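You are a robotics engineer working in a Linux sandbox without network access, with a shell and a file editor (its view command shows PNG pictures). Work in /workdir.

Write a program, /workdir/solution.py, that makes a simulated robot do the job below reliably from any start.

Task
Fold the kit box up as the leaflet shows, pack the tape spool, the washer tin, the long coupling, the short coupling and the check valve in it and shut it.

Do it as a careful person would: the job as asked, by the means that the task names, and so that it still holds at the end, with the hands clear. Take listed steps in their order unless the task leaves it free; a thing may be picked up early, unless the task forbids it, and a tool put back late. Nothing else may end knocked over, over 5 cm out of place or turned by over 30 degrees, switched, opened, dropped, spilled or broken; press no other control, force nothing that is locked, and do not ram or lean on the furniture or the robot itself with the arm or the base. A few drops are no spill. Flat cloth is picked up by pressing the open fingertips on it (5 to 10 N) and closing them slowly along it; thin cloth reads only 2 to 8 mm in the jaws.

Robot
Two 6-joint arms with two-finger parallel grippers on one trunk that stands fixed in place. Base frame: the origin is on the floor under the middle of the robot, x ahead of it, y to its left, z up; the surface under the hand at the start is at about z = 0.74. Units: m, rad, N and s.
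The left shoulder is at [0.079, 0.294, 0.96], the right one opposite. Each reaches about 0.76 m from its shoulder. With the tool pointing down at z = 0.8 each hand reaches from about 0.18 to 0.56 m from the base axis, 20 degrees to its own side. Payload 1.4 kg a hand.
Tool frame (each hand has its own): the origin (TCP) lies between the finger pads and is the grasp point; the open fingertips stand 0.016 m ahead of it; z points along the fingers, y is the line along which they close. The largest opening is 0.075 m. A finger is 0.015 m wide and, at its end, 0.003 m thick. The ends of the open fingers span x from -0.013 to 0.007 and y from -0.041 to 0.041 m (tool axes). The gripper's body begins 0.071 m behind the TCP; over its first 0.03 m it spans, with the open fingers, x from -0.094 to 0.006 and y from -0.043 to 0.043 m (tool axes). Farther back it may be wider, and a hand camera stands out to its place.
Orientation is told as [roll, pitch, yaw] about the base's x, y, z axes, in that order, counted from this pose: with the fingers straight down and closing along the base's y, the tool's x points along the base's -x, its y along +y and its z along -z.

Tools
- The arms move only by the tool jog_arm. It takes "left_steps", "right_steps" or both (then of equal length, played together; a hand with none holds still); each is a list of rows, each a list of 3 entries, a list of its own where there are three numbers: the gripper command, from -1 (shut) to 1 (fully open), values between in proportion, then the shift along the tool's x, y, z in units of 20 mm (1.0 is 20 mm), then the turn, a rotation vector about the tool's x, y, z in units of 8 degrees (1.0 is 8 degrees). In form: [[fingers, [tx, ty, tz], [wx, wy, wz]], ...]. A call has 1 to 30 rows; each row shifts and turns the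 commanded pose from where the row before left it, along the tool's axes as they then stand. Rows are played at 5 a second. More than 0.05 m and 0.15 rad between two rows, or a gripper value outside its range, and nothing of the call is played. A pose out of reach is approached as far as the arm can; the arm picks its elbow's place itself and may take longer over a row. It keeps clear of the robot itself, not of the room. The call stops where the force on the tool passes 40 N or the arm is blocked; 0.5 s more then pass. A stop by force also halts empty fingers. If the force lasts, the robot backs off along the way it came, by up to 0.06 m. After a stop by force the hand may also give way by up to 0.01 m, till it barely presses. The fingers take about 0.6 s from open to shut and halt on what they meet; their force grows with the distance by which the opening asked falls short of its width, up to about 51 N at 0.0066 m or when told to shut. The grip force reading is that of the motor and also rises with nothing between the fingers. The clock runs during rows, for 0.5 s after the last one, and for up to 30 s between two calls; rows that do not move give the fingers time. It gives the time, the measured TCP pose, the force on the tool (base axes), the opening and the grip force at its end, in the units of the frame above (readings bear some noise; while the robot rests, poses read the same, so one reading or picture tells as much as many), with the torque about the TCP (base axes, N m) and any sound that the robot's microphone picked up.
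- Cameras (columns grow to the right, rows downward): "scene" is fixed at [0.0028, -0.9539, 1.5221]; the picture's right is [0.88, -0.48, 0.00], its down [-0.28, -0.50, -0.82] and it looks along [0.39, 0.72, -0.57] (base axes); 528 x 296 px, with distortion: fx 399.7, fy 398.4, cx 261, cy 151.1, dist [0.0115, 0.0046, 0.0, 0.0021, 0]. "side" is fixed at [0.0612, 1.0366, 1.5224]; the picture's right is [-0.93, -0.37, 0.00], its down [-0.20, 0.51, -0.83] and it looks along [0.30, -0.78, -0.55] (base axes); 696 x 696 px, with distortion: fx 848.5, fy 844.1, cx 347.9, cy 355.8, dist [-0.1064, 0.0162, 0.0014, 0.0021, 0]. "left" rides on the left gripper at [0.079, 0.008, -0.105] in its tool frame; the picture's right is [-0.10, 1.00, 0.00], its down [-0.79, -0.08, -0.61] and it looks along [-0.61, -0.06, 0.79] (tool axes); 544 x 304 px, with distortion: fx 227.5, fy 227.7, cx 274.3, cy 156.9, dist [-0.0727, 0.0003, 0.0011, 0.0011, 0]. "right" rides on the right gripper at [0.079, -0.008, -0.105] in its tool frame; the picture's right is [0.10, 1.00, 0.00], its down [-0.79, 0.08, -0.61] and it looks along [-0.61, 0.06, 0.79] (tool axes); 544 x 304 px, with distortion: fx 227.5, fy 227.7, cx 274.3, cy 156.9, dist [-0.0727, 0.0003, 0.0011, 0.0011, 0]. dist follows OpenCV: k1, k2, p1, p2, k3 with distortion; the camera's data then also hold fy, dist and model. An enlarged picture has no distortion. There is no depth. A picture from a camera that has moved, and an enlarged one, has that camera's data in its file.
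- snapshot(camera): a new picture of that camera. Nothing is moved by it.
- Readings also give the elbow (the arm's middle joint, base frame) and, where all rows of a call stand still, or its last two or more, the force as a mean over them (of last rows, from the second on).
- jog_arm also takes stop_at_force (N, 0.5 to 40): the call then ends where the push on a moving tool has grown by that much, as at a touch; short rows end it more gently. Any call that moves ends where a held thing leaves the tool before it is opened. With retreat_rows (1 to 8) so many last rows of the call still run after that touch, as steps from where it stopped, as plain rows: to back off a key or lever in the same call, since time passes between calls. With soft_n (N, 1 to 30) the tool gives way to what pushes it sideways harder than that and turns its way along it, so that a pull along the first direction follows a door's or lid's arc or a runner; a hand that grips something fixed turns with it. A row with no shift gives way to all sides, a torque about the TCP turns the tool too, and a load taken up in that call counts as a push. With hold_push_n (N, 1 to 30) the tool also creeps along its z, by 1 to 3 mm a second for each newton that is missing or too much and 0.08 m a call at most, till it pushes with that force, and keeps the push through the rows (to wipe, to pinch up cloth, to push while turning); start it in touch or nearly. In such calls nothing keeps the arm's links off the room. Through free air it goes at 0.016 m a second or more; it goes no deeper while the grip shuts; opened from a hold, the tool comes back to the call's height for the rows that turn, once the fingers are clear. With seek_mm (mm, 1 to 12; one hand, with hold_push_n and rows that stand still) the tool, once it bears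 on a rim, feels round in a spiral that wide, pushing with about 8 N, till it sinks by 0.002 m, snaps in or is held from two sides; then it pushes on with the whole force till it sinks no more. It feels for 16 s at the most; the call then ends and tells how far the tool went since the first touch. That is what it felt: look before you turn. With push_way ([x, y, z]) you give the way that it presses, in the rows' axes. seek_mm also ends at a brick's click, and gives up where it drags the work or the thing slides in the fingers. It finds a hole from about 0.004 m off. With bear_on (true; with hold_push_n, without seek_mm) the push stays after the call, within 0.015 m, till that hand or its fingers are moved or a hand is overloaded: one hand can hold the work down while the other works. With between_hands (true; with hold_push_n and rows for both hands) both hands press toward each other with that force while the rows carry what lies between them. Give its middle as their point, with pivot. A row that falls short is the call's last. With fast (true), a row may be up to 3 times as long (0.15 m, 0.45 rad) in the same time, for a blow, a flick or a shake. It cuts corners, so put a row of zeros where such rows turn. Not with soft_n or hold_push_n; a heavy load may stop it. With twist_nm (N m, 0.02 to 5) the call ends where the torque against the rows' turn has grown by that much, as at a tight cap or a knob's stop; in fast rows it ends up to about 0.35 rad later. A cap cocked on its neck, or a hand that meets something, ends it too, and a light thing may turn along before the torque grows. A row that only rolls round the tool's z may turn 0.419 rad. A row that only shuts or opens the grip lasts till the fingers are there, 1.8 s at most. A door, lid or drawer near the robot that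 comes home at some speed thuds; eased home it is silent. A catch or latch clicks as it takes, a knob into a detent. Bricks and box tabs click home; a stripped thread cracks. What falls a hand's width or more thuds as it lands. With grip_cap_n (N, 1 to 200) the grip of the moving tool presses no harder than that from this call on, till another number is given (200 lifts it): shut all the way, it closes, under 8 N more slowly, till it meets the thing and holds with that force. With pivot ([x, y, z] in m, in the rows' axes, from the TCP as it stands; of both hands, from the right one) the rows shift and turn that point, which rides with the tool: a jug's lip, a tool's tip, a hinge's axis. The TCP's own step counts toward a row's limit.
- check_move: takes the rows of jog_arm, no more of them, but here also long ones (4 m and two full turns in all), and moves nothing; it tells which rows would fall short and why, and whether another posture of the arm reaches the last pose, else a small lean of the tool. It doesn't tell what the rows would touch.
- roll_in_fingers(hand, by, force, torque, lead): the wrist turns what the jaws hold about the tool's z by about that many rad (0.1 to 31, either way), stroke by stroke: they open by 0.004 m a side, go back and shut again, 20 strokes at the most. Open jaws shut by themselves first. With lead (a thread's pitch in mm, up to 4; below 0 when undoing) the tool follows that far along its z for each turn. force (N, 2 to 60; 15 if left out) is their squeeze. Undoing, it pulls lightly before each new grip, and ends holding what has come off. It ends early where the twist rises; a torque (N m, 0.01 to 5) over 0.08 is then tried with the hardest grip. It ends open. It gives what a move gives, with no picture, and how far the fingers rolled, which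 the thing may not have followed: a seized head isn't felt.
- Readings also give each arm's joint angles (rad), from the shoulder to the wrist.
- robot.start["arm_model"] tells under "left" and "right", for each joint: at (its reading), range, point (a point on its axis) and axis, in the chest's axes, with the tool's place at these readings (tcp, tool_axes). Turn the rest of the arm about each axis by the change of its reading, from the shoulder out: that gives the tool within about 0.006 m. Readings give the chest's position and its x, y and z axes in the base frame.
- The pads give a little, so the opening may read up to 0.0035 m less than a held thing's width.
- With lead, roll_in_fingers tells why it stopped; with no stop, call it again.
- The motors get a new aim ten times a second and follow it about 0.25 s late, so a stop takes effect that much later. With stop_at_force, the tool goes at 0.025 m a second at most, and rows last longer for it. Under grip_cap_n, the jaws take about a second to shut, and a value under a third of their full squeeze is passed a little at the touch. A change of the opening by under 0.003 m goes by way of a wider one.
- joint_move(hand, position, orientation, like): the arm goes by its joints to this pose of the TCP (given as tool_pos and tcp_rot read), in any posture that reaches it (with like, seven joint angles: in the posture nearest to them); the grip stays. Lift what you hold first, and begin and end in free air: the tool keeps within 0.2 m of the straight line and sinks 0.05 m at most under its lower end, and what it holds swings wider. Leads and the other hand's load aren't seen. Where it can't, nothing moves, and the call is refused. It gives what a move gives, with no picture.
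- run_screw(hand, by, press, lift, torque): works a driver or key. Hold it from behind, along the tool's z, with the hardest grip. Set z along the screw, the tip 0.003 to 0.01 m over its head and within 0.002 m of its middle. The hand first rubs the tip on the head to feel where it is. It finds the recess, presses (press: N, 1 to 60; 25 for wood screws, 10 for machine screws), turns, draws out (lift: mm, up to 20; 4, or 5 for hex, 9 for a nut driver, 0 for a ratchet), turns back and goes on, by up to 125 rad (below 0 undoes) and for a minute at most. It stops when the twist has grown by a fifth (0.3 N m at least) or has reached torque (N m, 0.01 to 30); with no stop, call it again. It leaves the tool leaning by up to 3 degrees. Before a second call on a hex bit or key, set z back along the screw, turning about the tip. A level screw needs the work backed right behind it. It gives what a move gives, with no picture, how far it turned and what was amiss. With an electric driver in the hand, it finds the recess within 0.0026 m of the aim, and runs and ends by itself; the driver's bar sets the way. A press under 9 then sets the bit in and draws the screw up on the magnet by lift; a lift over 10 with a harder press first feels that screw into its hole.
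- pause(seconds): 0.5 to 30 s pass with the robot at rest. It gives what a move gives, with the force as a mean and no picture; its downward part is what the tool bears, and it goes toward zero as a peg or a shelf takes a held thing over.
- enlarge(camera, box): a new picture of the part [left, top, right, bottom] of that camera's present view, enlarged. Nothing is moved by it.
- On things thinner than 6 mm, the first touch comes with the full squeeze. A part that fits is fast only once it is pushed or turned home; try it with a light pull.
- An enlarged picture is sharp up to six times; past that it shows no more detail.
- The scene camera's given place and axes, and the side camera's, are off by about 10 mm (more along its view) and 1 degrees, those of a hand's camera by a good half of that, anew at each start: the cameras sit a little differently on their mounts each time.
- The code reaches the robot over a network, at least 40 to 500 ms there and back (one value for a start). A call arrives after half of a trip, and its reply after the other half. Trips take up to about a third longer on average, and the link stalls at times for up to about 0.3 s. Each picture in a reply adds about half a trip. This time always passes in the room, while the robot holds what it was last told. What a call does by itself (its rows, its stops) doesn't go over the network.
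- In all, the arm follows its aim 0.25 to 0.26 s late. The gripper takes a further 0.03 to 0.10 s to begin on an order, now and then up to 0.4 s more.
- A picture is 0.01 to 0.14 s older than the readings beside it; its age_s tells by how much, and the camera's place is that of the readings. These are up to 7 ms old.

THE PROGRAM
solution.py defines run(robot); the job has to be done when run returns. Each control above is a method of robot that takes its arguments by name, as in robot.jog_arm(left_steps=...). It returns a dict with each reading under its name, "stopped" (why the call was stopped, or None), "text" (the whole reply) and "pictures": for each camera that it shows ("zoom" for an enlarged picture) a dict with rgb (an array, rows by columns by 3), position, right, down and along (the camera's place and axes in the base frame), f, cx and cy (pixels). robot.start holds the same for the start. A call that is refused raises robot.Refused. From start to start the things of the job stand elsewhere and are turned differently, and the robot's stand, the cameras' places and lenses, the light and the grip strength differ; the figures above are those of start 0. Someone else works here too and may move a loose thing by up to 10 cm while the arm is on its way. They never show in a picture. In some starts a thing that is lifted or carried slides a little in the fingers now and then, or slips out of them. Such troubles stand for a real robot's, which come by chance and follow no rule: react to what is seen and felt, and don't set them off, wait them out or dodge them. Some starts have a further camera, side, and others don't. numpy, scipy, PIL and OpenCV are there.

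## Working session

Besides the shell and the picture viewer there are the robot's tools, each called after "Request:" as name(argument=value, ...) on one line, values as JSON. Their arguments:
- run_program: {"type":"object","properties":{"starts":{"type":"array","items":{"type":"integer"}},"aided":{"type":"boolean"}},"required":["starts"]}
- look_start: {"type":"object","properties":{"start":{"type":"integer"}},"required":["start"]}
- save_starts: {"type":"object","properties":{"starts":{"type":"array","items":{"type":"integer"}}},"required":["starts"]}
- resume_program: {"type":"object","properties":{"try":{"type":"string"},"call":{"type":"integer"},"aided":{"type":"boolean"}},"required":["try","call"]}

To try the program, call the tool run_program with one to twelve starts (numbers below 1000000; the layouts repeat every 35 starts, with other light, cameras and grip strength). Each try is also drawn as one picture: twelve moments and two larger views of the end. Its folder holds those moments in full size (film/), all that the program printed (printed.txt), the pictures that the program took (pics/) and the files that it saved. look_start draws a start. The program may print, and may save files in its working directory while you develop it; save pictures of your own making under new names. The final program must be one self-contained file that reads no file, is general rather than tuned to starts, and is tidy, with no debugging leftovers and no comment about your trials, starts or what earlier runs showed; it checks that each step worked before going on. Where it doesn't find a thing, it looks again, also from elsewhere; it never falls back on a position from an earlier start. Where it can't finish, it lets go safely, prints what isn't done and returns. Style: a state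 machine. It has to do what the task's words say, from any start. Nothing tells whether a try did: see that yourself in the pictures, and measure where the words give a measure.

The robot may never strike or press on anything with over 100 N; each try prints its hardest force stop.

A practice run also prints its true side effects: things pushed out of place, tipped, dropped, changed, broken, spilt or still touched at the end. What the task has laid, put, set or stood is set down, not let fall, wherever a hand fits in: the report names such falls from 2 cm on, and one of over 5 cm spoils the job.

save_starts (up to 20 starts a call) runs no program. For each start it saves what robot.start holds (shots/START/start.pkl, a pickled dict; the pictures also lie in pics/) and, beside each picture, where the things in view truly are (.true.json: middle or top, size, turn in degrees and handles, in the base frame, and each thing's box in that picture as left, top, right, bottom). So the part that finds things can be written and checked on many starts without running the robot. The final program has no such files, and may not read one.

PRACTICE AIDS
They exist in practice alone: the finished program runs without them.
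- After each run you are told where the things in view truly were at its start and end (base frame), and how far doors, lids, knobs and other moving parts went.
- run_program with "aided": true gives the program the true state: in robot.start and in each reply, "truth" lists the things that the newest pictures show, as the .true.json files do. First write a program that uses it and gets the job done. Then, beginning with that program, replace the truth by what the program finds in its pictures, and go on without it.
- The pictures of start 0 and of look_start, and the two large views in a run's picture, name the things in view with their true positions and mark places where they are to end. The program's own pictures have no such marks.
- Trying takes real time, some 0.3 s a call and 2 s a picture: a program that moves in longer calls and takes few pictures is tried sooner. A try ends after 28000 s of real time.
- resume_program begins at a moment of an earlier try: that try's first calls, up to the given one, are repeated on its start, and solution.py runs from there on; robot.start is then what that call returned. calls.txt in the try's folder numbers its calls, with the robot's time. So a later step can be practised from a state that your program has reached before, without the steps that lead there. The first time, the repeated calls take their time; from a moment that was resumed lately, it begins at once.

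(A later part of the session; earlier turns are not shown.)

Request:
run_program(starts=[32,33,34,55,57,58,59,61,62,63,64,65])

```text
start 32: the program ran to its end; ended at 1431 s after 616 calls; force stops 0; side effects: none; picture: runs/088_start32/film.png
truly, at the start (base frame, m): kit box middle [0.491, -0.067, 0.741], turned 6.0 degrees; tape spool middle [0.627, 0.274, 0.748], turned 109.0 degrees; kit box inside top [0.491, -0.065, 0.743], turned 6.0 degrees; washer tin middle [0.333, 0.358, 0.75], turned 8.0 degrees; long coupling middle [0.522, -0.403, 0.761], turned -30.0 degrees; short coupling middle [0.705, -0.259, 0.754], turned 157.0 degrees; check valve middle [0.604, -0.376, 0.752], turned 117.0 degrees; kit box left back ear middle [0.364, 0.022, 0.741], turned to 0.0 degrees (shut 90.0, open 0.0); kit box left lid wing middle [0.365, 0.124, 0.741], turned to 0.0 degrees (shut 90.0, open 0.0); kit box left side middle [0.374, -0.079, 0.741], turned to 0.0 degrees (shut 90.0, open 0.0); kit box back wall middle [0.481, 0.035, 0.741], turned to -0.0 degrees (shut 90.0, open 0.0); kit box lid middle [0.471, 0.131, 0.741], turned to 0.0 degrees (shut 90.0, open 0.0); kit box left front ear middle [0.385, -0.181, 0.741], turned to -0.0 degrees (shut 90.0, open 0.0); kit box lid flap middle [0.462, 0.223, 0.741], turned to 0.0 degrees (shut 90.0, open 0.0); kit box front wall middle [0.501, -0.169, 0.741], turned to -0.0 degrees (shut 90.0, open 0.0); kit box right lid wing middle [0.577, 0.145, 0.741], turned to 0.0 degrees (shut 90.0, open 0.0)
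truly, at the end (base frame, m): kit box middle [0.388, -0.045, 0.741], turned 1.0 degrees; tape spool middle [0.346, -0.069, 0.751], turned 158.0 degrees; washer tin middle [0.429, -0.071, 0.753], turned -68.0 degrees; long coupling middle [0.384, -0.018, 0.764], turned 4.0 degrees; short coupling middle [0.434, -0.017, 0.757], turned -129.0 degrees; check valve middle [0.34, -0.013, 0.755], turned -128.0 degrees; kit box wall top middle [0.388, -0.118, 0.793], turned to 84.6 degrees (shut 90.0, open 0.0); kit box front wall middle [0.388, -0.122, 0.767], turned to 89.5 degrees (shut 90.0, open 0.0); kit box inner wall middle [0.388, -0.115, 0.768], turned to 95.1 degrees (shut 90.0, open 0.0); kit box lid flap middle [0.388, -0.11, 0.765], turned to 84.4 degrees (shut 90.0, open 0.0); kit box right front ear middle [0.45, -0.117, 0.767], turned to 89.6 degrees (shut 90.0, open 0.0); kit box left side middle [0.296, -0.046, 0.767], turned to 90.2 degrees (shut 90.0, open 0.0); kit box lid middle [0.388, -0.038, 0.789], turned to 94.7 degrees (shut 90.0, open 0.0); kit box left lid wing middle [0.301, -0.041, 0.77], turned to 91.8 degrees (shut 90.0, open 0.0); kit box left back ear middle [0.324, 0.028, 0.767], turned to 89.5 degrees (shut 90.0, open 0.0); kit box back wall middle [0.387, 0.033, 0.767], turned to 87.7 degrees (shut 90.0, open 0.0)
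truly, parts that move: kit box left back ear turns from 90 (shut) to 0 (open) degrees: 0 at the start, -78.2 to 166.9 on the way, 89.5 at the end; kit box left lid wing turns from 90 (shut) to 0 (open) degrees: 0 at the start, 0 to 172 on the way, 91.8 at the end; kit box left side turns from 90 (shut) to 0 (open) degrees: 0 at the start, 0 to 161.1 on the way, 90.2 at the end; kit box back wall turns from 90 (shut) to 0 (open) degrees: -0 at the start, -1.3 to 90.5 on the way, 87.7 at the end; kit box lid turns from 90 (shut) to 0 (open) degrees: 0 at the start, -0.6 to 95 on the way, 94.7 at the end; kit box left front ear turns from 90 (shut) to 0 (open) degrees: -0 at the start, -78.3 to 150.2 on the way, 89.6 at the end; kit box lid flap turns from 90 (shut) to 0 (open) degrees: 0 at the start, 0 to 115.1 on the way, 84.4 at the end; kit box front wall turns from 90 (shut) to 0 (open) degrees: -0 at the start, -0.1 to 91.1 on the way, 89.5 at the end
While creasing the back wall: a move fell short.
The box is folded, packed and shut.

start 33: the program ran to its end; ended at 1529 s after 660 calls; force stops 0; side effects: none; picture: runs/088_start33/film.png
truly, at the start (base frame, m): kit box middle [0.459, -0.054, 0.741], turned -12.0 degrees; tape spool middle [0.378, 0.307, 0.748], turned -35.0 degrees; kit box inside top [0.46, -0.053, 0.743], turned -12.0 degrees; washer tin middle [0.31, 0.422, 0.75], turned 156.0 degrees; long coupling middle [0.626, -0.281, 0.761], turned -152.0 degrees; short coupling middle [0.322, -0.277, 0.754], turned -151.0 degrees; check valve middle [0.342, -0.328, 0.752], turned -18.0 degrees; kit box left front ear middle [0.323, -0.13, 0.741], turned to -0.0 degrees (shut 90.0, open 0.0); kit box left back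 ear middle [0.366, 0.07, 0.741], turned to 0.0 degrees (shut 90.0, open 0.0); kit box wall top middle [0.432, -0.183, 0.741], turned to -0.0 degrees (shut 90.0, open 0.0); kit box front wall middle [0.438, -0.154, 0.741], turned to -0.0 degrees (shut 90.0, open 0.0); kit box inner wall middle [0.426, -0.21, 0.741], turned to -0.0 degrees (shut 90.0, open 0.0); kit box left lid wing middle [0.397, 0.166, 0.741], turned to 0.0 degrees (shut 90.0, open 0.0); kit box left side middle [0.345, -0.03, 0.741], turned to 0.0 degrees (shut 90.0, open 0.0); kit box back wall middle [0.481, 0.046, 0.741], turned to -0.0 degrees (shut 90.0, open 0.0); kit box lid middle [0.501, 0.14, 0.741], turned to 0.0 degrees (shut 90.0, open 0.0)
truly, at the end (base frame, m): kit box middle [0.383, -0.039, 0.741], turned -1.0 degrees; tape spool middle [0.34, -0.061, 0.751], turned 13.0 degrees; kit box inside top [0.383, -0.038, 0.743], turned -1.0 degrees; washer tin middle [0.426, -0.065, 0.753], turned 66.0 degrees; long coupling middle [0.377, -0.012, 0.764], turned -129.0 degrees; short coupling middle [0.431, -0.006, 0.757], turned -75.0 degrees; check valve middle [0.333, -0.002, 0.755], turned 116.0 degrees; kit box wall top middle [0.382, -0.113, 0.793], turned to 84.6 degrees (shut 90.0, open 0.0); kit box left front ear middle [0.32, -0.112, 0.767], turned to 89.6 degrees (shut 90.0, open 0.0); kit box front wall middle [0.382, -0.116, 0.767], turned to 89.5 degrees (shut 90.0, open 0.0); kit box inner wall middle [0.382, -0.109, 0.768], turned to 94.8 degrees (shut 90.0, open 0.0); kit box lid flap middle [0.382, -0.105, 0.765], turned to 84.7 degrees (shut 90.0, open 0.0); kit box right front ear middle [0.444, -0.113, 0.767], turned to 89.6 degrees (shut 90.0, open 0.0); kit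 box lid middle [0.383, -0.032, 0.789], turned to 94.8 degrees (shut 90.0, open 0.0); kit box left side middle [0.291, -0.038, 0.767], turned to 90.3 degrees (shut 90.0, open 0.0); kit box left lid wing middle [0.296, -0.034, 0.77], turned to 91.8 degrees (shut 90.0, open 0.0)
truly, parts that move: kit box left front ear turns from 90 (shut) to 0 (open) degrees: -0 at the start, -78.8 to 150 on the way, 89.6 at the end; kit box left back ear turns from 90 (shut) to 0 (open) degrees: 0 at the start, -78.9 to 166.9 on the way, 89.5 at the end; kit box wall top turns from 90 (shut) to 0 (open) degrees: -0 at the start, -0 to 98.3 on the way, 84.6 at the end; kit box front wall turns from 90 (shut) to 0 (open) degrees: -0 at the start, -0.1 to 91.5 on the way, 89.5 at the end; kit box inner wall turns from 90 (shut) to 0 (open) degrees: -0 at the start, -0 to 110.4 on the way, 94.8 at the end; kit box left lid wing turns from 90 (shut) to 0 (open) degrees: 0 at the start, 0 to 172 on the way, 91.8 at the end; kit box left side turns from 90 (shut) to 0 (open) degrees: 0 at the start, 0 to 161.4 on the way, 90.3 at the end; kit box back wall turns from 90 (shut) to 0 (open) degrees: -0 at the start, -1.4 to 90.5 on the way, 87.7 at the end
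The box is folded, packed and shut.

start 34: the program ran to its end; ended at 494 s after 244 calls; force stops 0; side effects: none; picture: runs/088_start34/film.png
truly, at the start (base frame, m): kit box middle [0.303, -0.148, 0.741], turned -16.0 degrees; tape spool middle [0.37, 0.307, 0.748], turned -112.0 degrees; kit box inside top [0.304, -0.147, 0.743], turned -16.0 degrees; washer tin middle [0.359, 0.23, 0.75], turned 103.0 degrees; long coupling middle [0.437, -0.439, 0.761], turned -115.0 degrees; short coupling middle [0.308, -0.368, 0.754], turned 142.0 degrees; check valve middle [0.44, -0.509, 0.752], turned 141.0 degrees; kit box lid flap middle [0.382, 0.133, 0.741], turned to 0.0 degrees (shut 90.0, open 0.0); kit box inner wall middle [0.26, -0.302, 0.741], turned to -0.0 degrees (shut 90.0, open 0.0); kit box wall top middle [0.268, -0.275, 0.741], turned to -0.0 degrees (shut 90.0, open 0.0); kit box left lid wing middle [0.255, 0.075, 0.741], turned to 0.0 degrees (shut 90.0, open 0.0); kit box front wall middle [0.276, -0.247, 0.741], turned to -0.0 degrees (shut 90.0, open 0.0); kit box lid middle [0.357, 0.043, 0.741], turned to 0.0 degrees (shut 90.0, open 0.0); kit box left front ear middle [0.163, -0.216, 0.741], turned to -0.0 degrees (shut 90.0, open 0.0); kit box right front ear middle [0.388, -0.279, 0.741], turned to -0.0 degrees (shut 90.0, open 0.0); kit box right lid wing middle [0.46, 0.018, 0.741], turned to 0.0 degrees (shut 90.0, open 0.0)
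truly, at the end (base frame, m): kit box middle [0.303, -0.151, 0.742], turned -16.0 degrees; tape spool middle [0.37, 0.307, 0.748], turned -112.0 degrees; kit box inside top [0.303, -0.149, 0.743], turned -16.0 degrees; washer tin middle [0.359, 0.23, 0.75], turned 103.0 degrees; long coupling middle [0.437, -0.439, 0.761], turned -115.0 degrees; short coupling middle [0.299, -0.386, 0.754], turned 128.0 degrees; check valve middle [0.44, -0.509, 0.752], turned 141.0 degrees; kit box inner wall middle [0.26, -0.304, 0.742], turned to -0.0 degrees (shut 90.0, open 0.0); kit box right front ear middle [0.388, -0.281, 0.742], turned to 0.0 degrees (shut 90.0, open 0.0); kit box wall top middle [0.268, -0.277, 0.742], turned to -0.0 degrees (shut 90.0, open 0.0); kit box front wall middle [0.275, -0.249, 0.742], turned to 0.0 degrees (shut 90.0, open 0.0); kit box right side middle [0.416, -0.182, 0.742], turned to 0.0 degrees (shut 90.0, open 0.0); kit box left front ear middle [0.163, -0.218, 0.742], turned to -0.0 degrees (shut 90.0, open 0.0); kit box lid flap middle [0.382, 0.13, 0.741], turned to -0.0 degrees (shut 90.0, open 0.0); kit box left side middle [0.19, -0.119, 0.742], turned to -0.0 degrees (shut 90.0, open 0.0); kit box right back ear middle [0.443, -0.084, 0.742], turned to 0.0 degrees (shut 90.0, open 0.0)
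truly, parts that move: kit box lid flap turns from 90 (shut) to 0 (open) degrees: 0 at the start, 0 to 0 on the way, -0 at the end; kit box inner wall turns from 90 (shut) to 0 (open) degrees: -0 at the start, -0 to -0 on the way, -0 at the end; kit box wall top turns from 90 (shut) to 0 (open) degrees: -0 at the start, -0 to -0 on the way, -0 at the end; kit box left lid wing turns from 90 (shut) to 0 (open) degrees: 0 at the start, 0 to 0 on the way, -0 at the end; kit box front wall turns from 90 (shut) to 0 (open) degrees: -0 at the start, -0 to -0 on the way, 0 at the end; kit box lid turns from 90 (shut) to 0 (open) degrees: 0 at the start, 0 to 0 on the way, 0 at the end; kit box left front ear turns from 90 (shut) to 0 (open) degrees: -0 at the start, -0 to -0 on the way, -0 at the end; kit box right front ear turns from 90 (shut) to 0 (open) degrees: -0 at the start, -0 to -0 on the way, 0 at the end
Not done: clearing room to fold; creasing the side walls; standing the side walls up; folding the ears in; creasing the front wall; rolling the front wall over; creasing the lid's wings and flap; standing the lid's wings and flap up; creasing the back wall; packing the parts; checking the contents; shutting the lid; pressing the front wall home.

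start 55: the program ran to its end; ended at 1483 s after 646 calls; force stops 0; side effects: none; picture: runs/088_start55/film.png
truly, at the start (base frame, m): kit box middle [0.349, -0.207, 0.741], turned -36.0 degrees; tape spool middle [0.628, 0.238, 0.748], turned -155.0 degrees; kit box inside top [0.35, -0.206, 0.743], turned -36.0 degrees; washer tin middle [0.449, 0.191, 0.75], turned 57.0 degrees; long coupling middle [0.47, -0.466, 0.761], turned 125.0 degrees; short coupling middle [0.244, -0.456, 0.754], turned 103.0 degrees; check valve middle [0.548, -0.258, 0.752], turned -39.0 degrees; kit box left back ear middle [0.314, -0.056, 0.741], turned to 0.0 degrees (shut 90.0, open 0.0); kit box left lid wing middle [0.381, 0.019, 0.741], turned to 0.0 degrees (shut 90.0, open 0.0); kit box front wall middle [0.289, -0.29, 0.741], turned to -0.0 degrees (shut 90.0, open 0.0); kit box wall top middle [0.272, -0.314, 0.741], turned to -0.0 degrees (shut 90.0, open 0.0); kit box left side middle [0.254, -0.139, 0.741], turned to -0.0 degrees (shut 90.0, open 0.0); kit box inner wall middle [0.256, -0.337, 0.741], turned to -0.0 degrees (shut 90.0, open 0.0); kit box left front ear middle [0.194, -0.222, 0.741], turned to -0.0 degrees (shut 90.0, open 0.0); kit box right front ear middle [0.384, -0.359, 0.741], turned to -0.0 degrees (shut 90.0, open 0.0); kit box back wall middle [0.409, -0.124, 0.741], turned to -0.0 degrees (shut 90.0, open 0.0)
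truly, at the end (base frame, m): kit box middle [0.389, -0.047, 0.741], turned 2.0 degrees; tape spool middle [0.348, -0.07, 0.751], turned -97.0 degrees; kit box inside top [0.389, -0.045, 0.743], turned 2.0 degrees; washer tin middle [0.433, -0.072, 0.753], turned 11.0 degrees; long coupling middle [0.385, -0.017, 0.764], turned 174.0 degrees; check valve middle [0.339, -0.012, 0.755], turned 72.0 degrees; kit box wall top middle [0.392, -0.12, 0.793], turned to 85.1 degrees (shut 90.0, open 0.0); kit box left front ear middle [0.33, -0.123, 0.767], turned to 89.6 degrees (shut 90.0, open 0.0); kit box front wall middle [0.392, -0.124, 0.767], turned to 89.5 degrees (shut 90.0, open 0.0); kit box inner wall middle [0.392, -0.117, 0.768], turned to 95.2 degrees (shut 90.0, open 0.0); kit box lid flap middle [0.392, -0.113, 0.765], turned to 83.7 degrees (shut 90.0, open 0.0); kit box right front ear middle [0.454, -0.118, 0.767], turned to 89.6 degrees (shut 90.0, open 0.0); kit box left side middle [0.298, -0.05, 0.767], turned to 89.9 degrees (shut 90.0, open 0.0); kit box left lid wing middle [0.303, -0.045, 0.77], turned to 91.2 degrees (shut 90.0, open 0.0); kit box lid middle [0.389, -0.04, 0.789], turned to 94.7 degrees (shut 90.0, open 0.0); kit box back wall middle [0.387, 0.031, 0.767], turned to 87.7 degrees (shut 90.0, open 0.0)
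truly, parts that move: kit box left back ear turns from 90 (shut) to 0 (open) degrees: 0 at the start, -78.1 to 166.4 on the way, 89.5 at the end; kit box left lid wing turns from 90 (shut) to 0 (open) degrees: 0 at the start, 0 to 172 on the way, 91.2 at the end; kit box front wall turns from 90 (shut) to 0 (open) degrees: -0 at the start, -0.1 to 91.4 on the way, 89.5 at the end; kit box wall top turns from 90 (shut) to 0 (open) degrees: -0 at the start, -0 to 98.3 on the way, 85.1 at the end; kit box left side turns from 90 (shut) to 0 (open) degrees: -0 at the start, -0 to 161 on the way, 89.9 at the end; kit box inner wall turns from 90 (shut) to 0 (open) degrees: -0 at the start, -0 to 110.8 on the way, 95.2 at the end; kit box left front ear turns from 90 (shut) to 0 (open) degrees: -0 at the start, -78.1 to 150.4 on the way, 89.6 at the end; kit box right front ear turns from 90 (shut) to 0 (open) degrees: -0 at the start, -78.1 to 149.6 on the way, 89.6 at the end
The box is folded, packed and shut.

start 57: the program ran to its end; ended at 1533 s after 644 calls; force stops 0; side effects: none; picture: runs/088_start57/film.png
truly, at the start (base frame, m): kit box middle [0.489, -0.102, 0.741], turned 14.0 degrees; tape spool middle [0.295, 0.233, 0.748], turned -162.0 degrees; kit box inside top [0.489, -0.101, 0.743], turned 14.0 degrees; washer tin middle [0.414, 0.44, 0.75], turned -148.0 degrees; long coupling middle [0.414, -0.415, 0.761], turned -24.0 degrees; short coupling middle [0.304, -0.25, 0.754], turned 175.0 degrees; check valve middle [0.539, -0.318, 0.752], turned -4.0 degrees; kit box left lid wing middle [0.336, 0.068, 0.741], turned to 0.0 degrees (shut 90.0, open 0.0); kit box left back ear middle [0.351, -0.032, 0.741],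 turned to 0.0 degrees (shut 90.0, open 0.0); kit box left front ear middle [0.401, -0.23, 0.741], turned to -0.0 degrees (shut 90.0, open 0.0); kit box lid middle [0.44, 0.091, 0.741], turned to 0.0 degrees (shut 90.0, open 0.0); kit box lid flap middle [0.418, 0.181, 0.741], turned to 0.0 degrees (shut 90.0, open 0.0); kit box left side middle [0.375, -0.131, 0.741], turned to 0.0 degrees (shut 90.0, open 0.0); kit box back wall middle [0.464, -0.003, 0.741], turned to -0.0 degrees (shut 90.0, open 0.0); kit box wall top middle [0.521, -0.229, 0.741], turned to -0.0 degrees (shut 90.0, open 0.0); kit box inner wall middle [0.528, -0.257, 0.741], turned to -0.0 degrees (shut 90.0, open 0.0)
truly, at the end (base frame, m): kit box middle [0.394, -0.041, 0.741], turned 1.0 degrees; tape spool middle [0.352, -0.065, 0.751], turned -56.0 degrees; washer tin middle [0.436, -0.063, 0.753], turned 128.0 degrees; long coupling middle [0.389, -0.012, 0.764], turned 17.0 degrees; short coupling middle [0.442, -0.006, 0.757], turned -132.0 degrees; check valve middle [0.343, -0.005, 0.755], turned 103.0 degrees; kit box wall top middle [0.396, -0.115, 0.793], turned to 86.7 degrees (shut 90.0, open 0.0); kit box left front ear middle [0.334, -0.116, 0.767], turned to 89.6 degrees (shut 90.0, open 0.0); kit box front wall middle [0.396, -0.118, 0.767], turned to 89.5 degrees (shut 90.0, open 0.0); kit box inner wall middle [0.396, -0.112, 0.768], turned to 93.8 degrees (shut 90.0, open 0.0); kit box lid flap middle [0.396, -0.107, 0.766], turned to 83.6 degrees (shut 90.0, open 0.0); kit box right front ear middle [0.458, -0.114, 0.767], turned to 89.6 degrees (shut 90.0, open 0.0); kit box left side middle [0.303, -0.043, 0.767], turned to 90.4 degrees (shut 90.0, open 0.0); kit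 box left lid wing middle [0.308, -0.038, 0.77], turned to 91.9 degrees (shut 90.0, open 0.0); kit box lid middle [0.394, -0.034, 0.79], turned to 94.6 degrees (shut 90.0, open 0.0); kit box left back ear middle [0.33, 0.031, 0.767], turned to 89.5 degrees (shut 90.0, open 0.0)
truly, parts that move: kit box left lid wing turns from 90 (shut) to 0 (open) degrees: 0 at the start, 0 to 172 on the way, 91.9 at the end; kit box left back ear turns from 90 (shut) to 0 (open) degrees: 0 at the start, -78.9 to 166.6 on the way, 89.5 at the end; kit box left front ear turns from 90 (shut) to 0 (open) degrees: -0 at the start, -78.8 to 150.3 on the way, 89.6 at the end; kit box lid turns from 90 (shut) to 0 (open) degrees: 0 at the start, -0.8 to 95 on the way, 94.6 at the end; kit box lid flap turns from 90 (shut) to 0 (open) degrees: 0 at the start, 0 to 113.6 on the way, 83.6 at the end; kit box left side turns from 90 (shut) to 0 (open) degrees: 0 at the start, 0 to 161.5 on the way, 90.4 at the end; kit box back wall turns from 90 (shut) to 0 (open) degrees: -0 at the start, -1.4 to 90.5 on the way, 87.7 at the end; kit box wall top turns from 90 (shut) to 0 (open) degrees: -0 at the start, -0 to 98.4 on the way, 86.7 at the end
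The box is folded, packed and shut.

start 58: the program ran to its end; ended at 1538 s after 631 calls; force stops 0; side effects: none; picture: runs/088_start58/film.png
truly, at the start (base frame, m): kit box middle [0.333, -0.092, 0.741], turned -22.0 degrees; tape spool middle [0.231, 0.2, 0.748], turned 105.0 degrees; kit box inside top [0.333, -0.09, 0.743], turned -22.0 degrees; washer tin middle [0.512, 0.478, 0.75], turned -69.0 degrees; long coupling middle [0.405, -0.307, 0.761], turned -74.0 degrees; short coupling middle [0.19, 0.054, 0.754], turned -52.0 degrees; check valve middle [0.351, -0.405, 0.752], turned -83.0 degrees; kit box front wall middle [0.295, -0.187, 0.741], turned to -0.0 degrees (shut 90.0, open 0.0); kit box left back ear middle [0.261, 0.046, 0.741], turned to 0.0 degrees (shut 90.0, open 0.0); kit box wall top middle [0.285, -0.214, 0.741], turned to -0.0 degrees (shut 90.0, open 0.0); kit box left lid wing middle [0.308, 0.135, 0.741], turned to 0.0 degrees (shut 90.0, open 0.0); kit box inner wall middle [0.274, -0.241, 0.741], turned to -0.0 degrees (shut 90.0, open 0.0); kit box left front ear middle [0.186, -0.145, 0.741], turned to -0.0 degrees (shut 90.0, open 0.0); kit box left side middle [0.224, -0.049, 0.741], turned to 0.0 degrees (shut 90.0, open 0.0); kit box back wall middle [0.37, 0.003, 0.741], turned to -0.0 degrees (shut 90.0, open 0.0); kit box right front ear middle [0.404, -0.23, 0.741], turned to -0.0 degrees (shut 90.0, open 0.0)
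truly, at the end (base frame, m): kit box middle [0.386, -0.045, 0.741], turned 0.0 degrees; kit box inside top [0.386, -0.043, 0.743], turned 0.0 degrees; washer tin middle [0.425, -0.067, 0.753], turned -154.0 degrees; long coupling middle [0.38, -0.018, 0.764], turned -51.0 degrees; check valve middle [0.338, -0.01, 0.755], turned 44.0 degrees; kit box wall top middle [0.386, -0.118, 0.793], turned to 84.2 degrees (shut 90.0, open 0.0); kit box left front ear middle [0.324, -0.118, 0.767], turned to 89.6 degrees (shut 90.0, open 0.0); kit box front wall middle [0.386, -0.122, 0.767], turned to 89.5 degrees (shut 90.0, open 0.0); kit box inner wall middle [0.386, -0.115, 0.768], turned to 95.9 degrees (shut 90.0, open 0.0); kit box lid flap middle [0.386, -0.11, 0.766], turned to 84.0 degrees (shut 90.0, open 0.0); kit box right front ear middle [0.448, -0.118, 0.767], turned to 89.6 degrees (shut 90.0, open 0.0); kit box lid middle [0.386, -0.038, 0.79], turned to 94.6 degrees (shut 90.0, open 0.0); kit box left side middle [0.295, -0.045, 0.767], turned to 90.5 degrees (shut 90.0, open 0.0); kit box left lid wing middle [0.3, -0.04, 0.77], turned to 91.8 degrees (shut 90.0, open 0.0); kit box left back ear middle [0.323, 0.028, 0.767], turned to 89.5 degrees (shut 90.0, open 0.0); kit box back wall middle [0.386, 0.033, 0.767], turned to 87.7 degrees (shut 90.0, open 0.0)
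truly, parts that move: kit box front wall turns from 90 (shut) to 0 (open) degrees: -0 at the start, -0.1 to 91 on the way, 89.5 at the end; kit box left back ear turns from 90 (shut) to 0 (open) degrees: 0 at the start, -78.8 to 168.8 on the way, 89.5 at the end; kit box wall top turns from 90 (shut) to 0 (open) degrees: -0 at the start, -0 to 98.5 on the way, 84.2 at the end; kit box left lid wing turns from 90 (shut) to 0 (open) degrees: 0 at the start, 0 to 172 on the way, 91.8 at the end; kit box inner wall turns from 90 (shut) to 0 (open) degrees: -0 at the start, -0 to 113.5 on the way, 95.9 at the end; kit box left front ear turns from 90 (shut) to 0 (open) degrees: -0 at the start, -78.9 to 149.7 on the way, 89.6 at the end; kit box left side turns from 90 (shut) to 0 (open) degrees: 0 at the start, 0 to 161.7 on the way, 90.5 at the end; kit box back wall turns from 90 (shut) to 0 (open) degrees: -0 at the start, -1.5 to 90.5 on the way, 87.7 at the end
The box is folded, packed and shut.

start 59: the program ran to its end; ended at 1478 s after 637 calls; force stops 0; side effects: none; picture: runs/088_start59/film.png
truly, at the start (base frame, m): kit box middle [0.499, -0.097, 0.741], turned -35.0 degrees; tape spool middle [0.494, 0.309, 0.748], turned -68.0 degrees; kit box inside top [0.5, -0.095, 0.743], turned -35.0 degrees; washer tin middle [0.425, 0.193, 0.75], turned 145.0 degrees; long coupling middle [0.634, -0.548, 0.761], turned -23.0 degrees; short coupling middle [0.455, -0.568, 0.754], turned -7.0 degrees; check valve middle [0.557, -0.385, 0.752], turned -149.0 degrees; kit box left side middle [0.403, -0.03, 0.741], turned to 0.0 degrees (shut 90.0, open 0.0); kit box left front ear middle [0.344, -0.114, 0.741], turned to -0.0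 degrees (shut 90.0, open 0.0); kit box left back ear middle [0.461, 0.054, 0.741], turned to 0.0 degrees (shut 90.0, open 0.0); kit box front wall middle [0.44, -0.181, 0.741], turned to -0.0 degrees (shut 90.0, open 0.0); kit box left lid wing middle [0.527, 0.13, 0.741], turned to 0.0 degrees (shut 90.0, open 0.0); kit box wall top middle [0.424, -0.204, 0.741], turned to -0.0 degrees (shut 90.0, open 0.0); kit box back wall middle [0.557, -0.013, 0.741], turned to -0.0 degrees (shut 90.0, open 0.0); kit box inner wall middle [0.407, -0.228, 0.741], turned to -0.0 degrees (shut 90.0, open 0.0); kit box lid middle [0.613, 0.067, 0.741], turned to 0.0 degrees (shut 90.0, open 0.0)
truly, at the end (base frame, m): kit box middle [0.387, -0.049, 0.741], turned 1.0 degrees; tape spool middle [0.344, -0.073, 0.751], turned -23.0 degrees; kit box inside top [0.387, -0.047, 0.743], turned 1.0 degrees; washer tin middle [0.431, -0.076, 0.753], turned 97.0 degrees; long coupling middle [0.375, -0.024, 0.764], turned 23.0 degrees; short coupling middle [0.433, -0.021, 0.757], turned 99.0 degrees; check valve middle [0.337, -0.015, 0.755], turned -33.0 degrees; kit box wall top middle [0.388, -0.122, 0.793], turned to 84.0 degrees (shut 90.0, open 0.0); kit box left front ear middle [0.326, -0.123, 0.767], turned to 89.6 degrees (shut 90.0, open 0.0); kit box front wall middle [0.388, -0.126, 0.767], turned to 89.5 degrees (shut 90.0, open 0.0); kit box inner wall middle [0.388, -0.119, 0.768], turned to 96.2 degrees (shut 90.0, open 0.0); kit box lid flap middle [0.388, -0.114, 0.765], turned to 83.8 degrees (shut 90.0, open 0.0); kit box right front ear middle [0.45, -0.122, 0.767], turned to 89.6 degrees (shut 90.0, open 0.0); kit box left side middle [0.296, -0.05, 0.767],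 turned to 89.9 degrees (shut 90.0, open 0.0); kit box lid middle [0.387, -0.042, 0.789], turned to 94.7 degrees (shut 90.0, open 0.0); kit box left lid wing middle [0.301, -0.045, 0.77], turned to 91.4 degrees (shut 90.0, open 0.0)
truly, parts that move: kit box left side turns from 90 (shut) to 0 (open) degrees: 0 at the start, 0 to 161 on the way, 89.9 at the end; kit box left front ear turns from 90 (shut) to 0 (open) degrees: -0 at the start, -78 to 150 on the way, 89.6 at the end; kit box left back ear turns from 90 (shut) to 0 (open) degrees: 0 at the start, -77.9 to 167.5 on the way, 89.5 at the end; kit box front wall turns from 90 (shut) to 0 (open) degrees: -0 at the start, -0.1 to 91.6 on the way, 89.5 at the end; kit box left lid wing turns from 90 (shut) to 0 (open) degrees: 0 at the start, 0 to 172 on the way, 91.4 at the end; kit box wall top turns from 90 (shut) to 0 (open) degrees: -0 at the start, -0 to 97.6 on the way, 84 at the end; kit box back wall turns from 90 (shut) to 0 (open) degrees: -0 at the start, -1.4 to 90.5 on the way, 87.7 at the end; kit box inner wall turns from 90 (shut) to 0 (open) degrees: -0 at the start, -0 to 112.1 on the way, 96.2 at the end
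The box is folded, packed and shut.

start 61: the program ran to its end; ended at 1411 s after 578 calls; force stops 1, the hardest at 40 N; side effects: none; picture: runs/088_start61/film.png
truly, at the start (base frame, m): kit box middle [0.416, -0.148, 0.741], turned -3.0 degrees; tape spool middle [0.251, 0.027, 0.748], turned 108.0 degrees; kit box inside top [0.416, -0.147, 0.743], turned -3.0 degrees; washer tin middle [0.437, 0.261, 0.75], turned 26.0 degrees; long coupling middle [0.508, -0.384, 0.761], turned 14.0 degrees; short coupling middle [0.564, -0.358, 0.754], turned -167.0 degrees; check valve middle [0.389, -0.367, 0.752], turned -117.0 degrees; kit box left front ear middle [0.294, -0.245, 0.741], turned to -0.0 degrees (shut 90.0, open 0.0); kit box left lid wing middle [0.32, 0.059, 0.741], turned to 0.0 degrees (shut 90.0, open 0.0); kit box left back ear middle [0.304, -0.041, 0.741], turned to 0.0 degrees (shut 90.0, open 0.0); kit box inner wall middle [0.409, -0.308, 0.741], turned to -0.0 degrees (shut 90.0, open 0.0); kit box wall top middle [0.41, -0.279, 0.741], turned to -0.0 degrees (shut 90.0, open 0.0); kit box front wall middle [0.411, -0.25, 0.741], turned to -0.0 degrees (shut 90.0, open 0.0); kit box lid middle [0.426, 0.051, 0.741], turned to 0.0 degrees (shut 90.0, open 0.0); kit box left side middle [0.299, -0.143, 0.741], turned to 0.0 degrees (shut 90.0, open 0.0); kit box back wall middle [0.421, -0.046, 0.741], turned to -0.0 degrees (shut 90.0, open 0.0)
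truly, at the end (base frame, m): kit box middle [0.387, -0.047, 0.741], turned 2.0 degrees; tape spool middle [0.343, -0.071, 0.751], turned 131.0 degrees; kit box inside top [0.387, -0.045, 0.743], turned 2.0 degrees; washer tin middle [0.428, -0.069, 0.753], turned -29.0 degrees; long coupling middle [0.381, -0.021, 0.764], turned 53.0 degrees; short coupling middle [0.433, -0.016, 0.757], turned -70.0 degrees; check valve middle [0.334, -0.012, 0.755], turned 3.0 degrees; kit box wall top middle [0.389, -0.12, 0.793], turned to 84.2 degrees (shut 90.0, open 0.0); kit box left front ear middle [0.327, -0.122, 0.767], turned to 89.6 degrees (shut 90.0, open 0.0); kit box front wall middle [0.389, -0.123, 0.767], turned to 89.5 degrees (shut 90.0, open 0.0); kit box inner wall middle [0.389, -0.116, 0.768], turned to 95.6 degrees (shut 90.0, open 0.0); kit box lid flap middle [0.389, -0.112, 0.765], turned to 84.4 degrees (shut 90.0, open 0.0); kit box right front ear middle [0.451, -0.118, 0.767], turned to 89.6 degrees (shut 90.0, open 0.0); kit box left side middle [0.295, -0.049, 0.767], turned to 90.0 degrees (shut 90.0, open 0.0); kit box lid middle [0.387, -0.039, 0.789], turned to 94.7 degrees (shut 90.0, open 0.0); kit box left lid wing middle [0.3, -0.044, 0.77], turned to 91.6 degrees (shut 90.0, open 0.0)
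truly, parts that move: kit box left front ear turns from 90 (shut) to 0 (open) degrees: -0 at the start, -78.7 to 150.2 on the way, 89.6 at the end; kit box left lid wing turns from 90 (shut) to 0 (open) degrees: 0 at the start, 0 to 172 on the way, 91.6 at the end; kit box left back ear turns from 90 (shut) to 0 (open) degrees: 0 at the start, -78.6 to 167.2 on the way, 89.5 at the end; kit box inner wall turns from 90 (shut) to 0 (open) degrees: -0 at the start, -0 to 109.9 on the way, 95.6 at the end; kit box wall top turns from 90 (shut) to 0 (open) degrees: -0 at the start, -0 to 97.6 on the way, 84.2 at the end; kit box front wall turns from 90 (shut) to 0 (open) degrees: -0 at the start, -0.1 to 91.3 on the way, 89.5 at the end; kit box lid turns from 90 (shut) to 0 (open) degrees: 0 at the start, -0.6 to 95 on the way, 94.7 at the end; kit box left side turns from 90 (shut) to 0 (open) degrees: 0 at the start, 0 to 161.3 on the way, 90 at the end
The box is folded, packed and shut.

start 62: the program ran to its end; ended at 1463 s after 592 calls; force stops 0; side effects: none; picture: runs/088_start62/film.png
truly, at the start (base frame, m): kit box middle [0.348, -0.034, 0.741], turned 12.0 degrees; tape spool middle [0.499, 0.268, 0.748], turned 60.0 degrees; kit box inside top [0.348, -0.033, 0.743], turned 12.0 degrees; washer tin middle [0.28, 0.385, 0.75], turned -53.0 degrees; long coupling middle [0.274, -0.372, 0.761], turned 8.0 degrees; short coupling middle [0.206, -0.246, 0.754], turned 87.0 degrees; check valve middle [0.442, -0.273, 0.752], turned 81.0 degrees; kit box back wall middle [0.327, 0.066, 0.741], turned to -0.0 degrees (shut 90.0, open 0.0); kit box lid middle [0.307, 0.161, 0.741], turned to 0.0 degrees (shut 90.0, open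 0.0); kit box left back ear middle [0.212, 0.041, 0.741], turned to 0.0 degrees (shut 90.0, open 0.0); kit box right back ear middle [0.441, 0.09, 0.741], turned to 0.0 degrees (shut 90.0, open 0.0); kit box left lid wing middle [0.202, 0.142, 0.741], turned to 0.0 degrees (shut 90.0, open 0.0); kit box inner wall middle [0.381, -0.19, 0.741], turned to -0.0 degrees (shut 90.0, open 0.0); kit box right lid wing middle [0.41, 0.186, 0.741], turned to 0.0 degrees (shut 90.0, open 0.0); kit box wall top middle [0.375, -0.163, 0.741], turned to -0.0 degrees (shut 90.0, open 0.0); kit box front wall middle [0.369, -0.134, 0.741], turned to -0.0 degrees (shut 90.0, open 0.0)
truly, at the end (base frame, m): kit box middle [0.391, -0.043, 0.741], turned 2.0 degrees; tape spool middle [0.348, -0.066, 0.751], turned 117.0 degrees; kit box inside top [0.39, -0.042, 0.743], turned 2.0 degrees; washer tin middle [0.432, -0.066, 0.753], turned -174.0 degrees; long coupling middle [0.382, -0.016, 0.764], turned 92.0 degrees; short coupling middle [0.439, -0.009, 0.757], turned 107.0 degrees; check valve middle [0.34, -0.011, 0.755], turned -175.0 degrees; kit box wall top middle [0.393, -0.117, 0.793], turned to 84.8 degrees (shut 90.0, open 0.0); kit box left front ear middle [0.331, -0.118, 0.767], turned to 89.6 degrees (shut 90.0, open 0.0); kit box front wall middle [0.393, -0.12, 0.767], turned to 89.5 degrees (shut 90.0, open 0.0); kit box inner wall middle [0.393, -0.113, 0.768], turned to 94.8 degrees (shut 90.0, open 0.0); kit box lid flap middle [0.393, -0.109, 0.765], turned to 84.5 degrees (shut 90.0, open 0.0); kit box right front ear middle [0.455, -0.115, 0.767], turned to 89.6 degrees (shut 90.0, open 0.0); kit box left side middle [0.299, -0.046, 0.767], turned to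 90.2 degrees (shut 90.0, open 0.0); kit box left lid wing middle [0.304, -0.041, 0.77], turned to 92.4 degrees (shut 90.0, open 0.0); kit box lid middle [0.39, -0.036, 0.789], turned to 94.8 degrees (shut 90.0, open 0.0)
truly, parts that move: kit box back wall turns from 90 (shut) to 0 (open) degrees: -0 at the start, -1.4 to 90.5 on the way, 87.7 at the end; kit box lid turns from 90 (shut) to 0 (open) degrees: 0 at the start, -0.8 to 95 on the way, 94.8 at the end; kit box left back ear turns from 90 (shut) to 0 (open) degrees: 0 at the start, -78.9 to 168.1 on the way, 89.5 at the end; kit box right back ear turns from 90 (shut) to 0 (open) degrees: 0 at the start, -77.3 to 164.9 on the way, 89.5 at the end; kit box left lid wing turns from 90 (shut) to 0 (open) degrees: 0 at the start, 0 to 172 on the way, 92.4 at the end; kit box inner wall turns from 90 (shut) to 0 (open) degrees: -0 at the start, -0 to 110.4 on the way, 94.8 at the end; kit box right lid wing turns from 90 (shut) to 0 (open) degrees: 0 at the start, 0 to 172 on the way, 92.5 at the end; kit box wall top turns from 90 (shut) to 0 (open) degrees: -0 at the start, -0 to 98.4 on the way, 84.8 at the end
The box is folded, packed and shut.

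start 63: the program ran to its end; ended at 1499 s after 627 calls; force stops 1, the hardest at 40 N; side effects: none; picture: runs/088_start63/film.png
truly, at the start (base frame, m): kit box middle [0.365, -0.08, 0.741], turned 178.0 degrees; tape spool middle [0.235, 0.333, 0.748], turned -130.0 degrees; kit box inside top [0.365, -0.082, 0.743], turned 178.0 degrees; washer tin middle [0.236, 0.155, 0.75], turned 113.0 degrees; long coupling middle [0.233, -0.494, 0.761], turned 83.0 degrees; short coupling middle [0.601, -0.392, 0.754], turned 174.0 degrees; check valve middle [0.52, -0.378, 0.752], turned 112.0 degrees; kit box right front ear middle [0.252, 0.027, 0.741], turned to -0.0 degrees (shut 90.0, open 0.0); kit box front wall middle [0.369, 0.022, 0.741], turned to -0.0 degrees (shut 90.0, open 0.0); kit box wall top middle [0.37, 0.051, 0.741], turned to -0.0 degrees (shut 90.0, open 0.0); kit box inner wall middle [0.371, 0.079, 0.741], turned to -0.0 degrees (shut 90.0, open 0.0); kit box right side middle [0.248, -0.075, 0.741], turned to 0.0 degrees (shut 90.0, open 0.0); kit box left front ear middle [0.486, 0.017, 0.741], turned to -0.0 degrees (shut 90.0, open 0.0); kit box right back ear middle [0.244, -0.177, 0.741], turned to 0.0 degrees (shut 90.0, open 0.0); kit box back wall middle [0.361, -0.182, 0.741], turned to -0.0 degrees (shut 90.0, open 0.0); kit box left side middle [0.482, -0.085, 0.741], turned to 0.0 degrees (shut 90.0, open 0.0)
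truly, at the end (base frame, m): kit box middle [0.39, 0.048, 0.741], turned 178.0 degrees; tape spool middle [0.346, 0.072, 0.751], turned 97.0 degrees; kit box inside top [0.39, 0.047, 0.743], turned 178.0 degrees; washer tin middle [0.428, 0.071, 0.753], turned 26.0 degrees; long coupling middle [0.385, 0.019, 0.764], turned 132.0 degrees; short coupling middle [0.431, 0.008, 0.757], turned -98.0 degrees; check valve middle [0.34, 0.011, 0.755], turned -152.0 degrees; kit box wall top middle [0.392, 0.122, 0.793], turned to 84.8 degrees (shut 90.0, open 0.0); kit box right front ear middle [0.33, 0.124, 0.767], turned to 89.6 degrees (shut 90.0, open 0.0); kit box front wall middle [0.392, 0.125, 0.767], turned to 89.5 degrees (shut 90.0, open 0.0); kit box inner wall middle [0.392, 0.118, 0.768], turned to 94.8 degrees (shut 90.0, open 0.0); kit box lid flap middle [0.392, 0.114, 0.765], turned to 84.5 degrees (shut 90.0, open 0.0); kit box left front ear middle [0.454, 0.12, 0.767], turned to 89.6 degrees (shut 90.0, open 0.0); kit box right side middle [0.298, 0.051, 0.767], turned to 90.3 degrees (shut 90.0, open 0.0); kit box lid middle [0.39, 0.041, 0.789], turned to 94.7 degrees (shut 90.0, open 0.0); kit box right lid wing middle [0.303, 0.046, 0.77], turned to 92.2 degrees (shut 90.0, open 0.0)
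truly, parts that move: kit box right front ear turns from 90 (shut) to 0 (open) degrees: -0 at the start, -78.8 to 150.7 on the way, 89.6 at the end; kit box front wall turns from 90 (shut) to 0 (open) degrees: -0 at the start, -0.1 to 91 on the way, 89.5 at the end; kit box wall top turns from 90 (shut) to 0 (open) degrees: -0 at the start, -0 to 98.1 on the way, 84.8 at the end; kit box inner wall turns from 90 (shut) to 0 (open) degrees: -0 at the start, -0 to 111.9 on the way, 94.8 at the end; kit box right side turns from 90 (shut) to 0 (open) degrees: 0 at the start, 0 to 161.3 on the way, 90.3 at the end; kit box left front ear turns from 90 (shut) to 0 (open) degrees: -0 at the start, -78.2 to 149.2 on the way, 89.6 at the end; kit box right back ear turns from 90 (shut) to 0 (open) degrees: 0 at the start, -78.9 to 166.9 on the way, 89.5 at the end; kit box back wall turns from 90 (shut) to 0 (open) degrees: -0 at the start, -1.5 to 90.5 on the way, 87.7 at the end
While clearing room to fold: the washer tin isn't in the fingers.
While creasing the lid's wings and flap: a move fell short.
The box is folded, packed and shut.

start 64: the program ran to its end; ended at 1596 s after 615 calls; force stops 0; side effects: none; picture: runs/088_start64/film.png
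truly, at the start (base frame, m): kit box middle [0.369, -0.096, 0.741], turned 3.0 degrees; tape spool middle [0.203, 0.168, 0.748], turned 34.0 degrees; kit box inside top [0.369, -0.095, 0.743], turned 3.0 degrees; washer tin middle [0.254, 0.263, 0.75], turned 115.0 degrees; long coupling middle [0.199, -0.213, 0.761], turned -142.0 degrees; short coupling middle [0.303, -0.335, 0.754], turned -29.0 degrees; check valve middle [0.254, -0.273, 0.752], turned 114.0 degrees; kit box left back ear middle [0.247, 0.0, 0.741], turned to 0.0 degrees (shut 90.0, open 0.0); kit box left lid wing middle [0.253, 0.101, 0.741], turned to 0.0 degrees (shut 90.0, open 0.0); kit box inner wall middle [0.376, -0.256, 0.741], turned to -0.0 degrees (shut 90.0, open 0.0); kit box left front ear middle [0.257, -0.204, 0.741], turned to -0.0 degrees (shut 90.0, open 0.0); kit box wall top middle [0.375, -0.227, 0.741], turned to -0.0 degrees (shut 90.0, open 0.0); kit box front wall middle [0.374, -0.198, 0.741], turned to -0.0 degrees (shut 90.0, open 0.0); kit box back wall middle [0.364, 0.006, 0.741], turned to -0.0 degrees (shut 90.0, open 0.0); kit box lid middle [0.36, 0.103, 0.741], turned to 0.0 degrees (shut 90.0, open 0.0); kit box left side middle [0.252, -0.102, 0.741], turned to 0.0 degrees (shut 90.0, open 0.0)
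truly, at the end (base frame, m): kit box middle [0.386, -0.043, 0.741], turned -1.0 degrees; tape spool middle [0.342, -0.063, 0.751], turned 45.0 degrees; kit box inside top [0.386, -0.041, 0.743], turned -1.0 degrees; washer tin middle [0.428, -0.066, 0.753], turned 123.0 degrees; long coupling middle [0.382, -0.011, 0.764], turned 125.0 degrees; short coupling middle [0.435, -0.008, 0.757], turned 41.0 degrees; check valve middle [0.339, -0.003, 0.755], turned 152.0 degrees; kit box wall top middle [0.385, -0.116, 0.793], turned to 84.8 degrees (shut 90.0, open 0.0); kit box left front ear middle [0.323, -0.115, 0.767], turned to 89.6 degrees (shut 90.0, open 0.0); kit box front wall middle [0.385, -0.12, 0.767], turned to 89.5 degrees (shut 90.0, open 0.0); kit box inner wall middle [0.385, -0.113, 0.768], turned to 94.9 degrees (shut 90.0, open 0.0); kit box lid flap middle [0.385, -0.108, 0.765], turned to 84.4 degrees (shut 90.0, open 0.0); kit box right front ear middle [0.447, -0.117, 0.767], turned to 89.6 degrees (shut 90.0, open 0.0); kit box lid middle [0.386, -0.036, 0.789], turned to 94.7 degrees (shut 90.0, open 0.0); kit box left side middle [0.295, -0.042, 0.767], turned to 90.2 degrees (shut 90.0, open 0.0); kit box left lid wing middle [0.3, -0.037, 0.77], turned to 92.4 degrees (shut 90.0, open 0.0)
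truly, parts that move: kit box left back ear turns from 90 (shut) to 0 (open) degrees: 0 at the start, -78.5 to 167.7 on the way, 89.5 at the end; kit box left lid wing turns from 90 (shut) to 0 (open) degrees: 0 at the start, 0 to 172 on the way, 92.4 at the end; kit box inner wall turns from 90 (shut) to 0 (open) degrees: -0 at the start, -0 to 112.3 on the way, 94.9 at the end; kit box left front ear turns from 90 (shut) to 0 (open) degrees: -0 at the start, -78.5 to 150 on the way, 89.6 at the end; kit box wall top turns from 90 (shut) to 0 (open) degrees: -0 at the start, -0 to 98.5 on the way, 84.8 at the end; kit box front wall turns from 90 (shut) to 0 (open) degrees: -0 at the start, -0.1 to 91.1 on the way, 89.5 at the end; kit box back wall turns from 90 (shut) to 0 (open) degrees: -0 at the start, -1.6 to 90.5 on the way, 87.7 at the end; kit box lid turns from 90 (shut) to 0 (open) degrees: 0 at the start, -0.5 to 95 on the way, 94.7 at the end
The box is folded, packed and shut.

start 65: the program ran to its end; ended at 1358 s after 588 calls; force stops 0; side effects: none; picture: runs/088_start65/film.png
truly, at the start (base frame, m): kit box middle [0.343, 0.145, 0.741], turned 156.0 degrees; tape spool middle [0.522, 0.374, 0.748], turned 112.0 degrees; kit box inside top [0.343, 0.143, 0.743], turned 156.0 degrees; washer tin middle [0.34, 0.44, 0.75], turned -32.0 degrees; long coupling middle [0.425, -0.278, 0.761], turned -56.0 degrees; short coupling middle [0.513, -0.133, 0.754], turned 50.0 degrees; check valve middle [0.296, -0.195, 0.752], turned 110.0 degrees; kit box lid middle [0.262, -0.037, 0.741], turned to -0.0 degrees (shut 90.0, open 0.0); kit box lid flap middle [0.224, -0.122, 0.741], turned to 0.0 degrees (shut 90.0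, open 0.0); kit box left lid wing middle [0.358, -0.084, 0.741], turned to 0.0 degrees (shut 90.0, open 0.0); kit box back wall middle [0.302, 0.051, 0.741], turned to -0.0 degrees (shut 90.0, open 0.0); kit box right lid wing middle [0.163, 0.003, 0.741], turned to 0.0 degrees (shut 90.0, open 0.0); kit box left back ear middle [0.409, 0.004, 0.741], turned to 0.0 degrees (shut 90.0, open 0.0); kit box right back ear middle [0.195, 0.099, 0.741], turned to 0.0 degrees (shut 90.0, open 0.0); kit box left side middle [0.45, 0.097, 0.741], turned to -0.0 degrees (shut 90.0, open 0.0); kit box right front ear middle [0.278, 0.286, 0.741], turned to -0.0 degrees (shut 90.0, open 0.0)
truly, at the end (base frame, m): kit box middle [0.389, 0.049, 0.741], turned 179.0 degrees; tape spool middle [0.345, 0.072, 0.751], turned 63.0 degrees; kit box inside top [0.389, 0.047, 0.743], turned 179.0 degrees; washer tin middle [0.432, 0.072, 0.753], turned 166.0 degrees; long coupling middle [0.381, 0.017, 0.764], turned -77.0 degrees; short coupling middle [0.429, 0.016, 0.757], turned 129.0 degrees; check valve middle [0.337, 0.015, 0.755], turned 151.0 degrees; kit box wall top middle [0.391, 0.123, 0.793], turned to 84.9 degrees (shut 90.0, open 0.0); kit box right front ear middle [0.329, 0.124, 0.767], turned to 89.6 degrees (shut 90.0, open 0.0); kit box front wall middle [0.391, 0.126, 0.767], turned to 89.5 degrees (shut 90.0, open 0.0); kit box inner wall middle [0.391, 0.119, 0.768], turned to 94.8 degrees (shut 90.0, open 0.0); kit box lid flap middle [0.391, 0.114, 0.765], turned to 84.3 degrees (shut 90.0, open 0.0); kit box left front ear middle [0.453, 0.121, 0.767], turned to 89.6 degrees (shut 90.0, open 0.0); kit box right side middle [0.298, 0.051, 0.767], turned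 to 89.8 degrees (shut 90.0, open 0.0); kit box lid middle [0.389, 0.042, 0.789], turned to 94.8 degrees (shut 90.0, open 0.0); kit box right lid wing middle [0.303, 0.046, 0.77], turned to 91.6 degrees (shut 90.0, open 0.0)
truly, parts that move: kit box lid turns from 90 (shut) to 0 (open) degrees: -0 at the start, -0.8 to 95 on the way, 94.8 at the end; kit box lid flap turns from 90 (shut) to 0 (open) degrees: 0 at the start, 0 to 116.3 on the way, 84.3 at the end; kit box left lid wing turns from 90 (shut) to 0 (open) degrees: 0 at the start, 0 to 172 on the way, 91.6 at the end; kit box back wall turns from 90 (shut) to 0 (open) degrees: -0 at the start, -1.5 to 90.5 on the way, 87.7 at the end; kit box right lid wing turns from 90 (shut) to 0 (open) degrees: 0 at the start, 0 to 172 on the way, 91.6 at the end; kit box left back ear turns from 90 (shut) to 0 (open) degrees: 0 at the start, -75.3 to 165.5 on the way, 89.5 at the end; kit box right back ear turns from 90 (shut) to 0 (open) degrees: 0 at the start, -78.9 to 166.9 on the way, 89.5 at the end; kit box left side turns from 90 (shut) to 0 (open) degrees: -0 at the start, -0 to 160.1 on the way, 90.3 at the end
The box is folded, packed and shut.
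```

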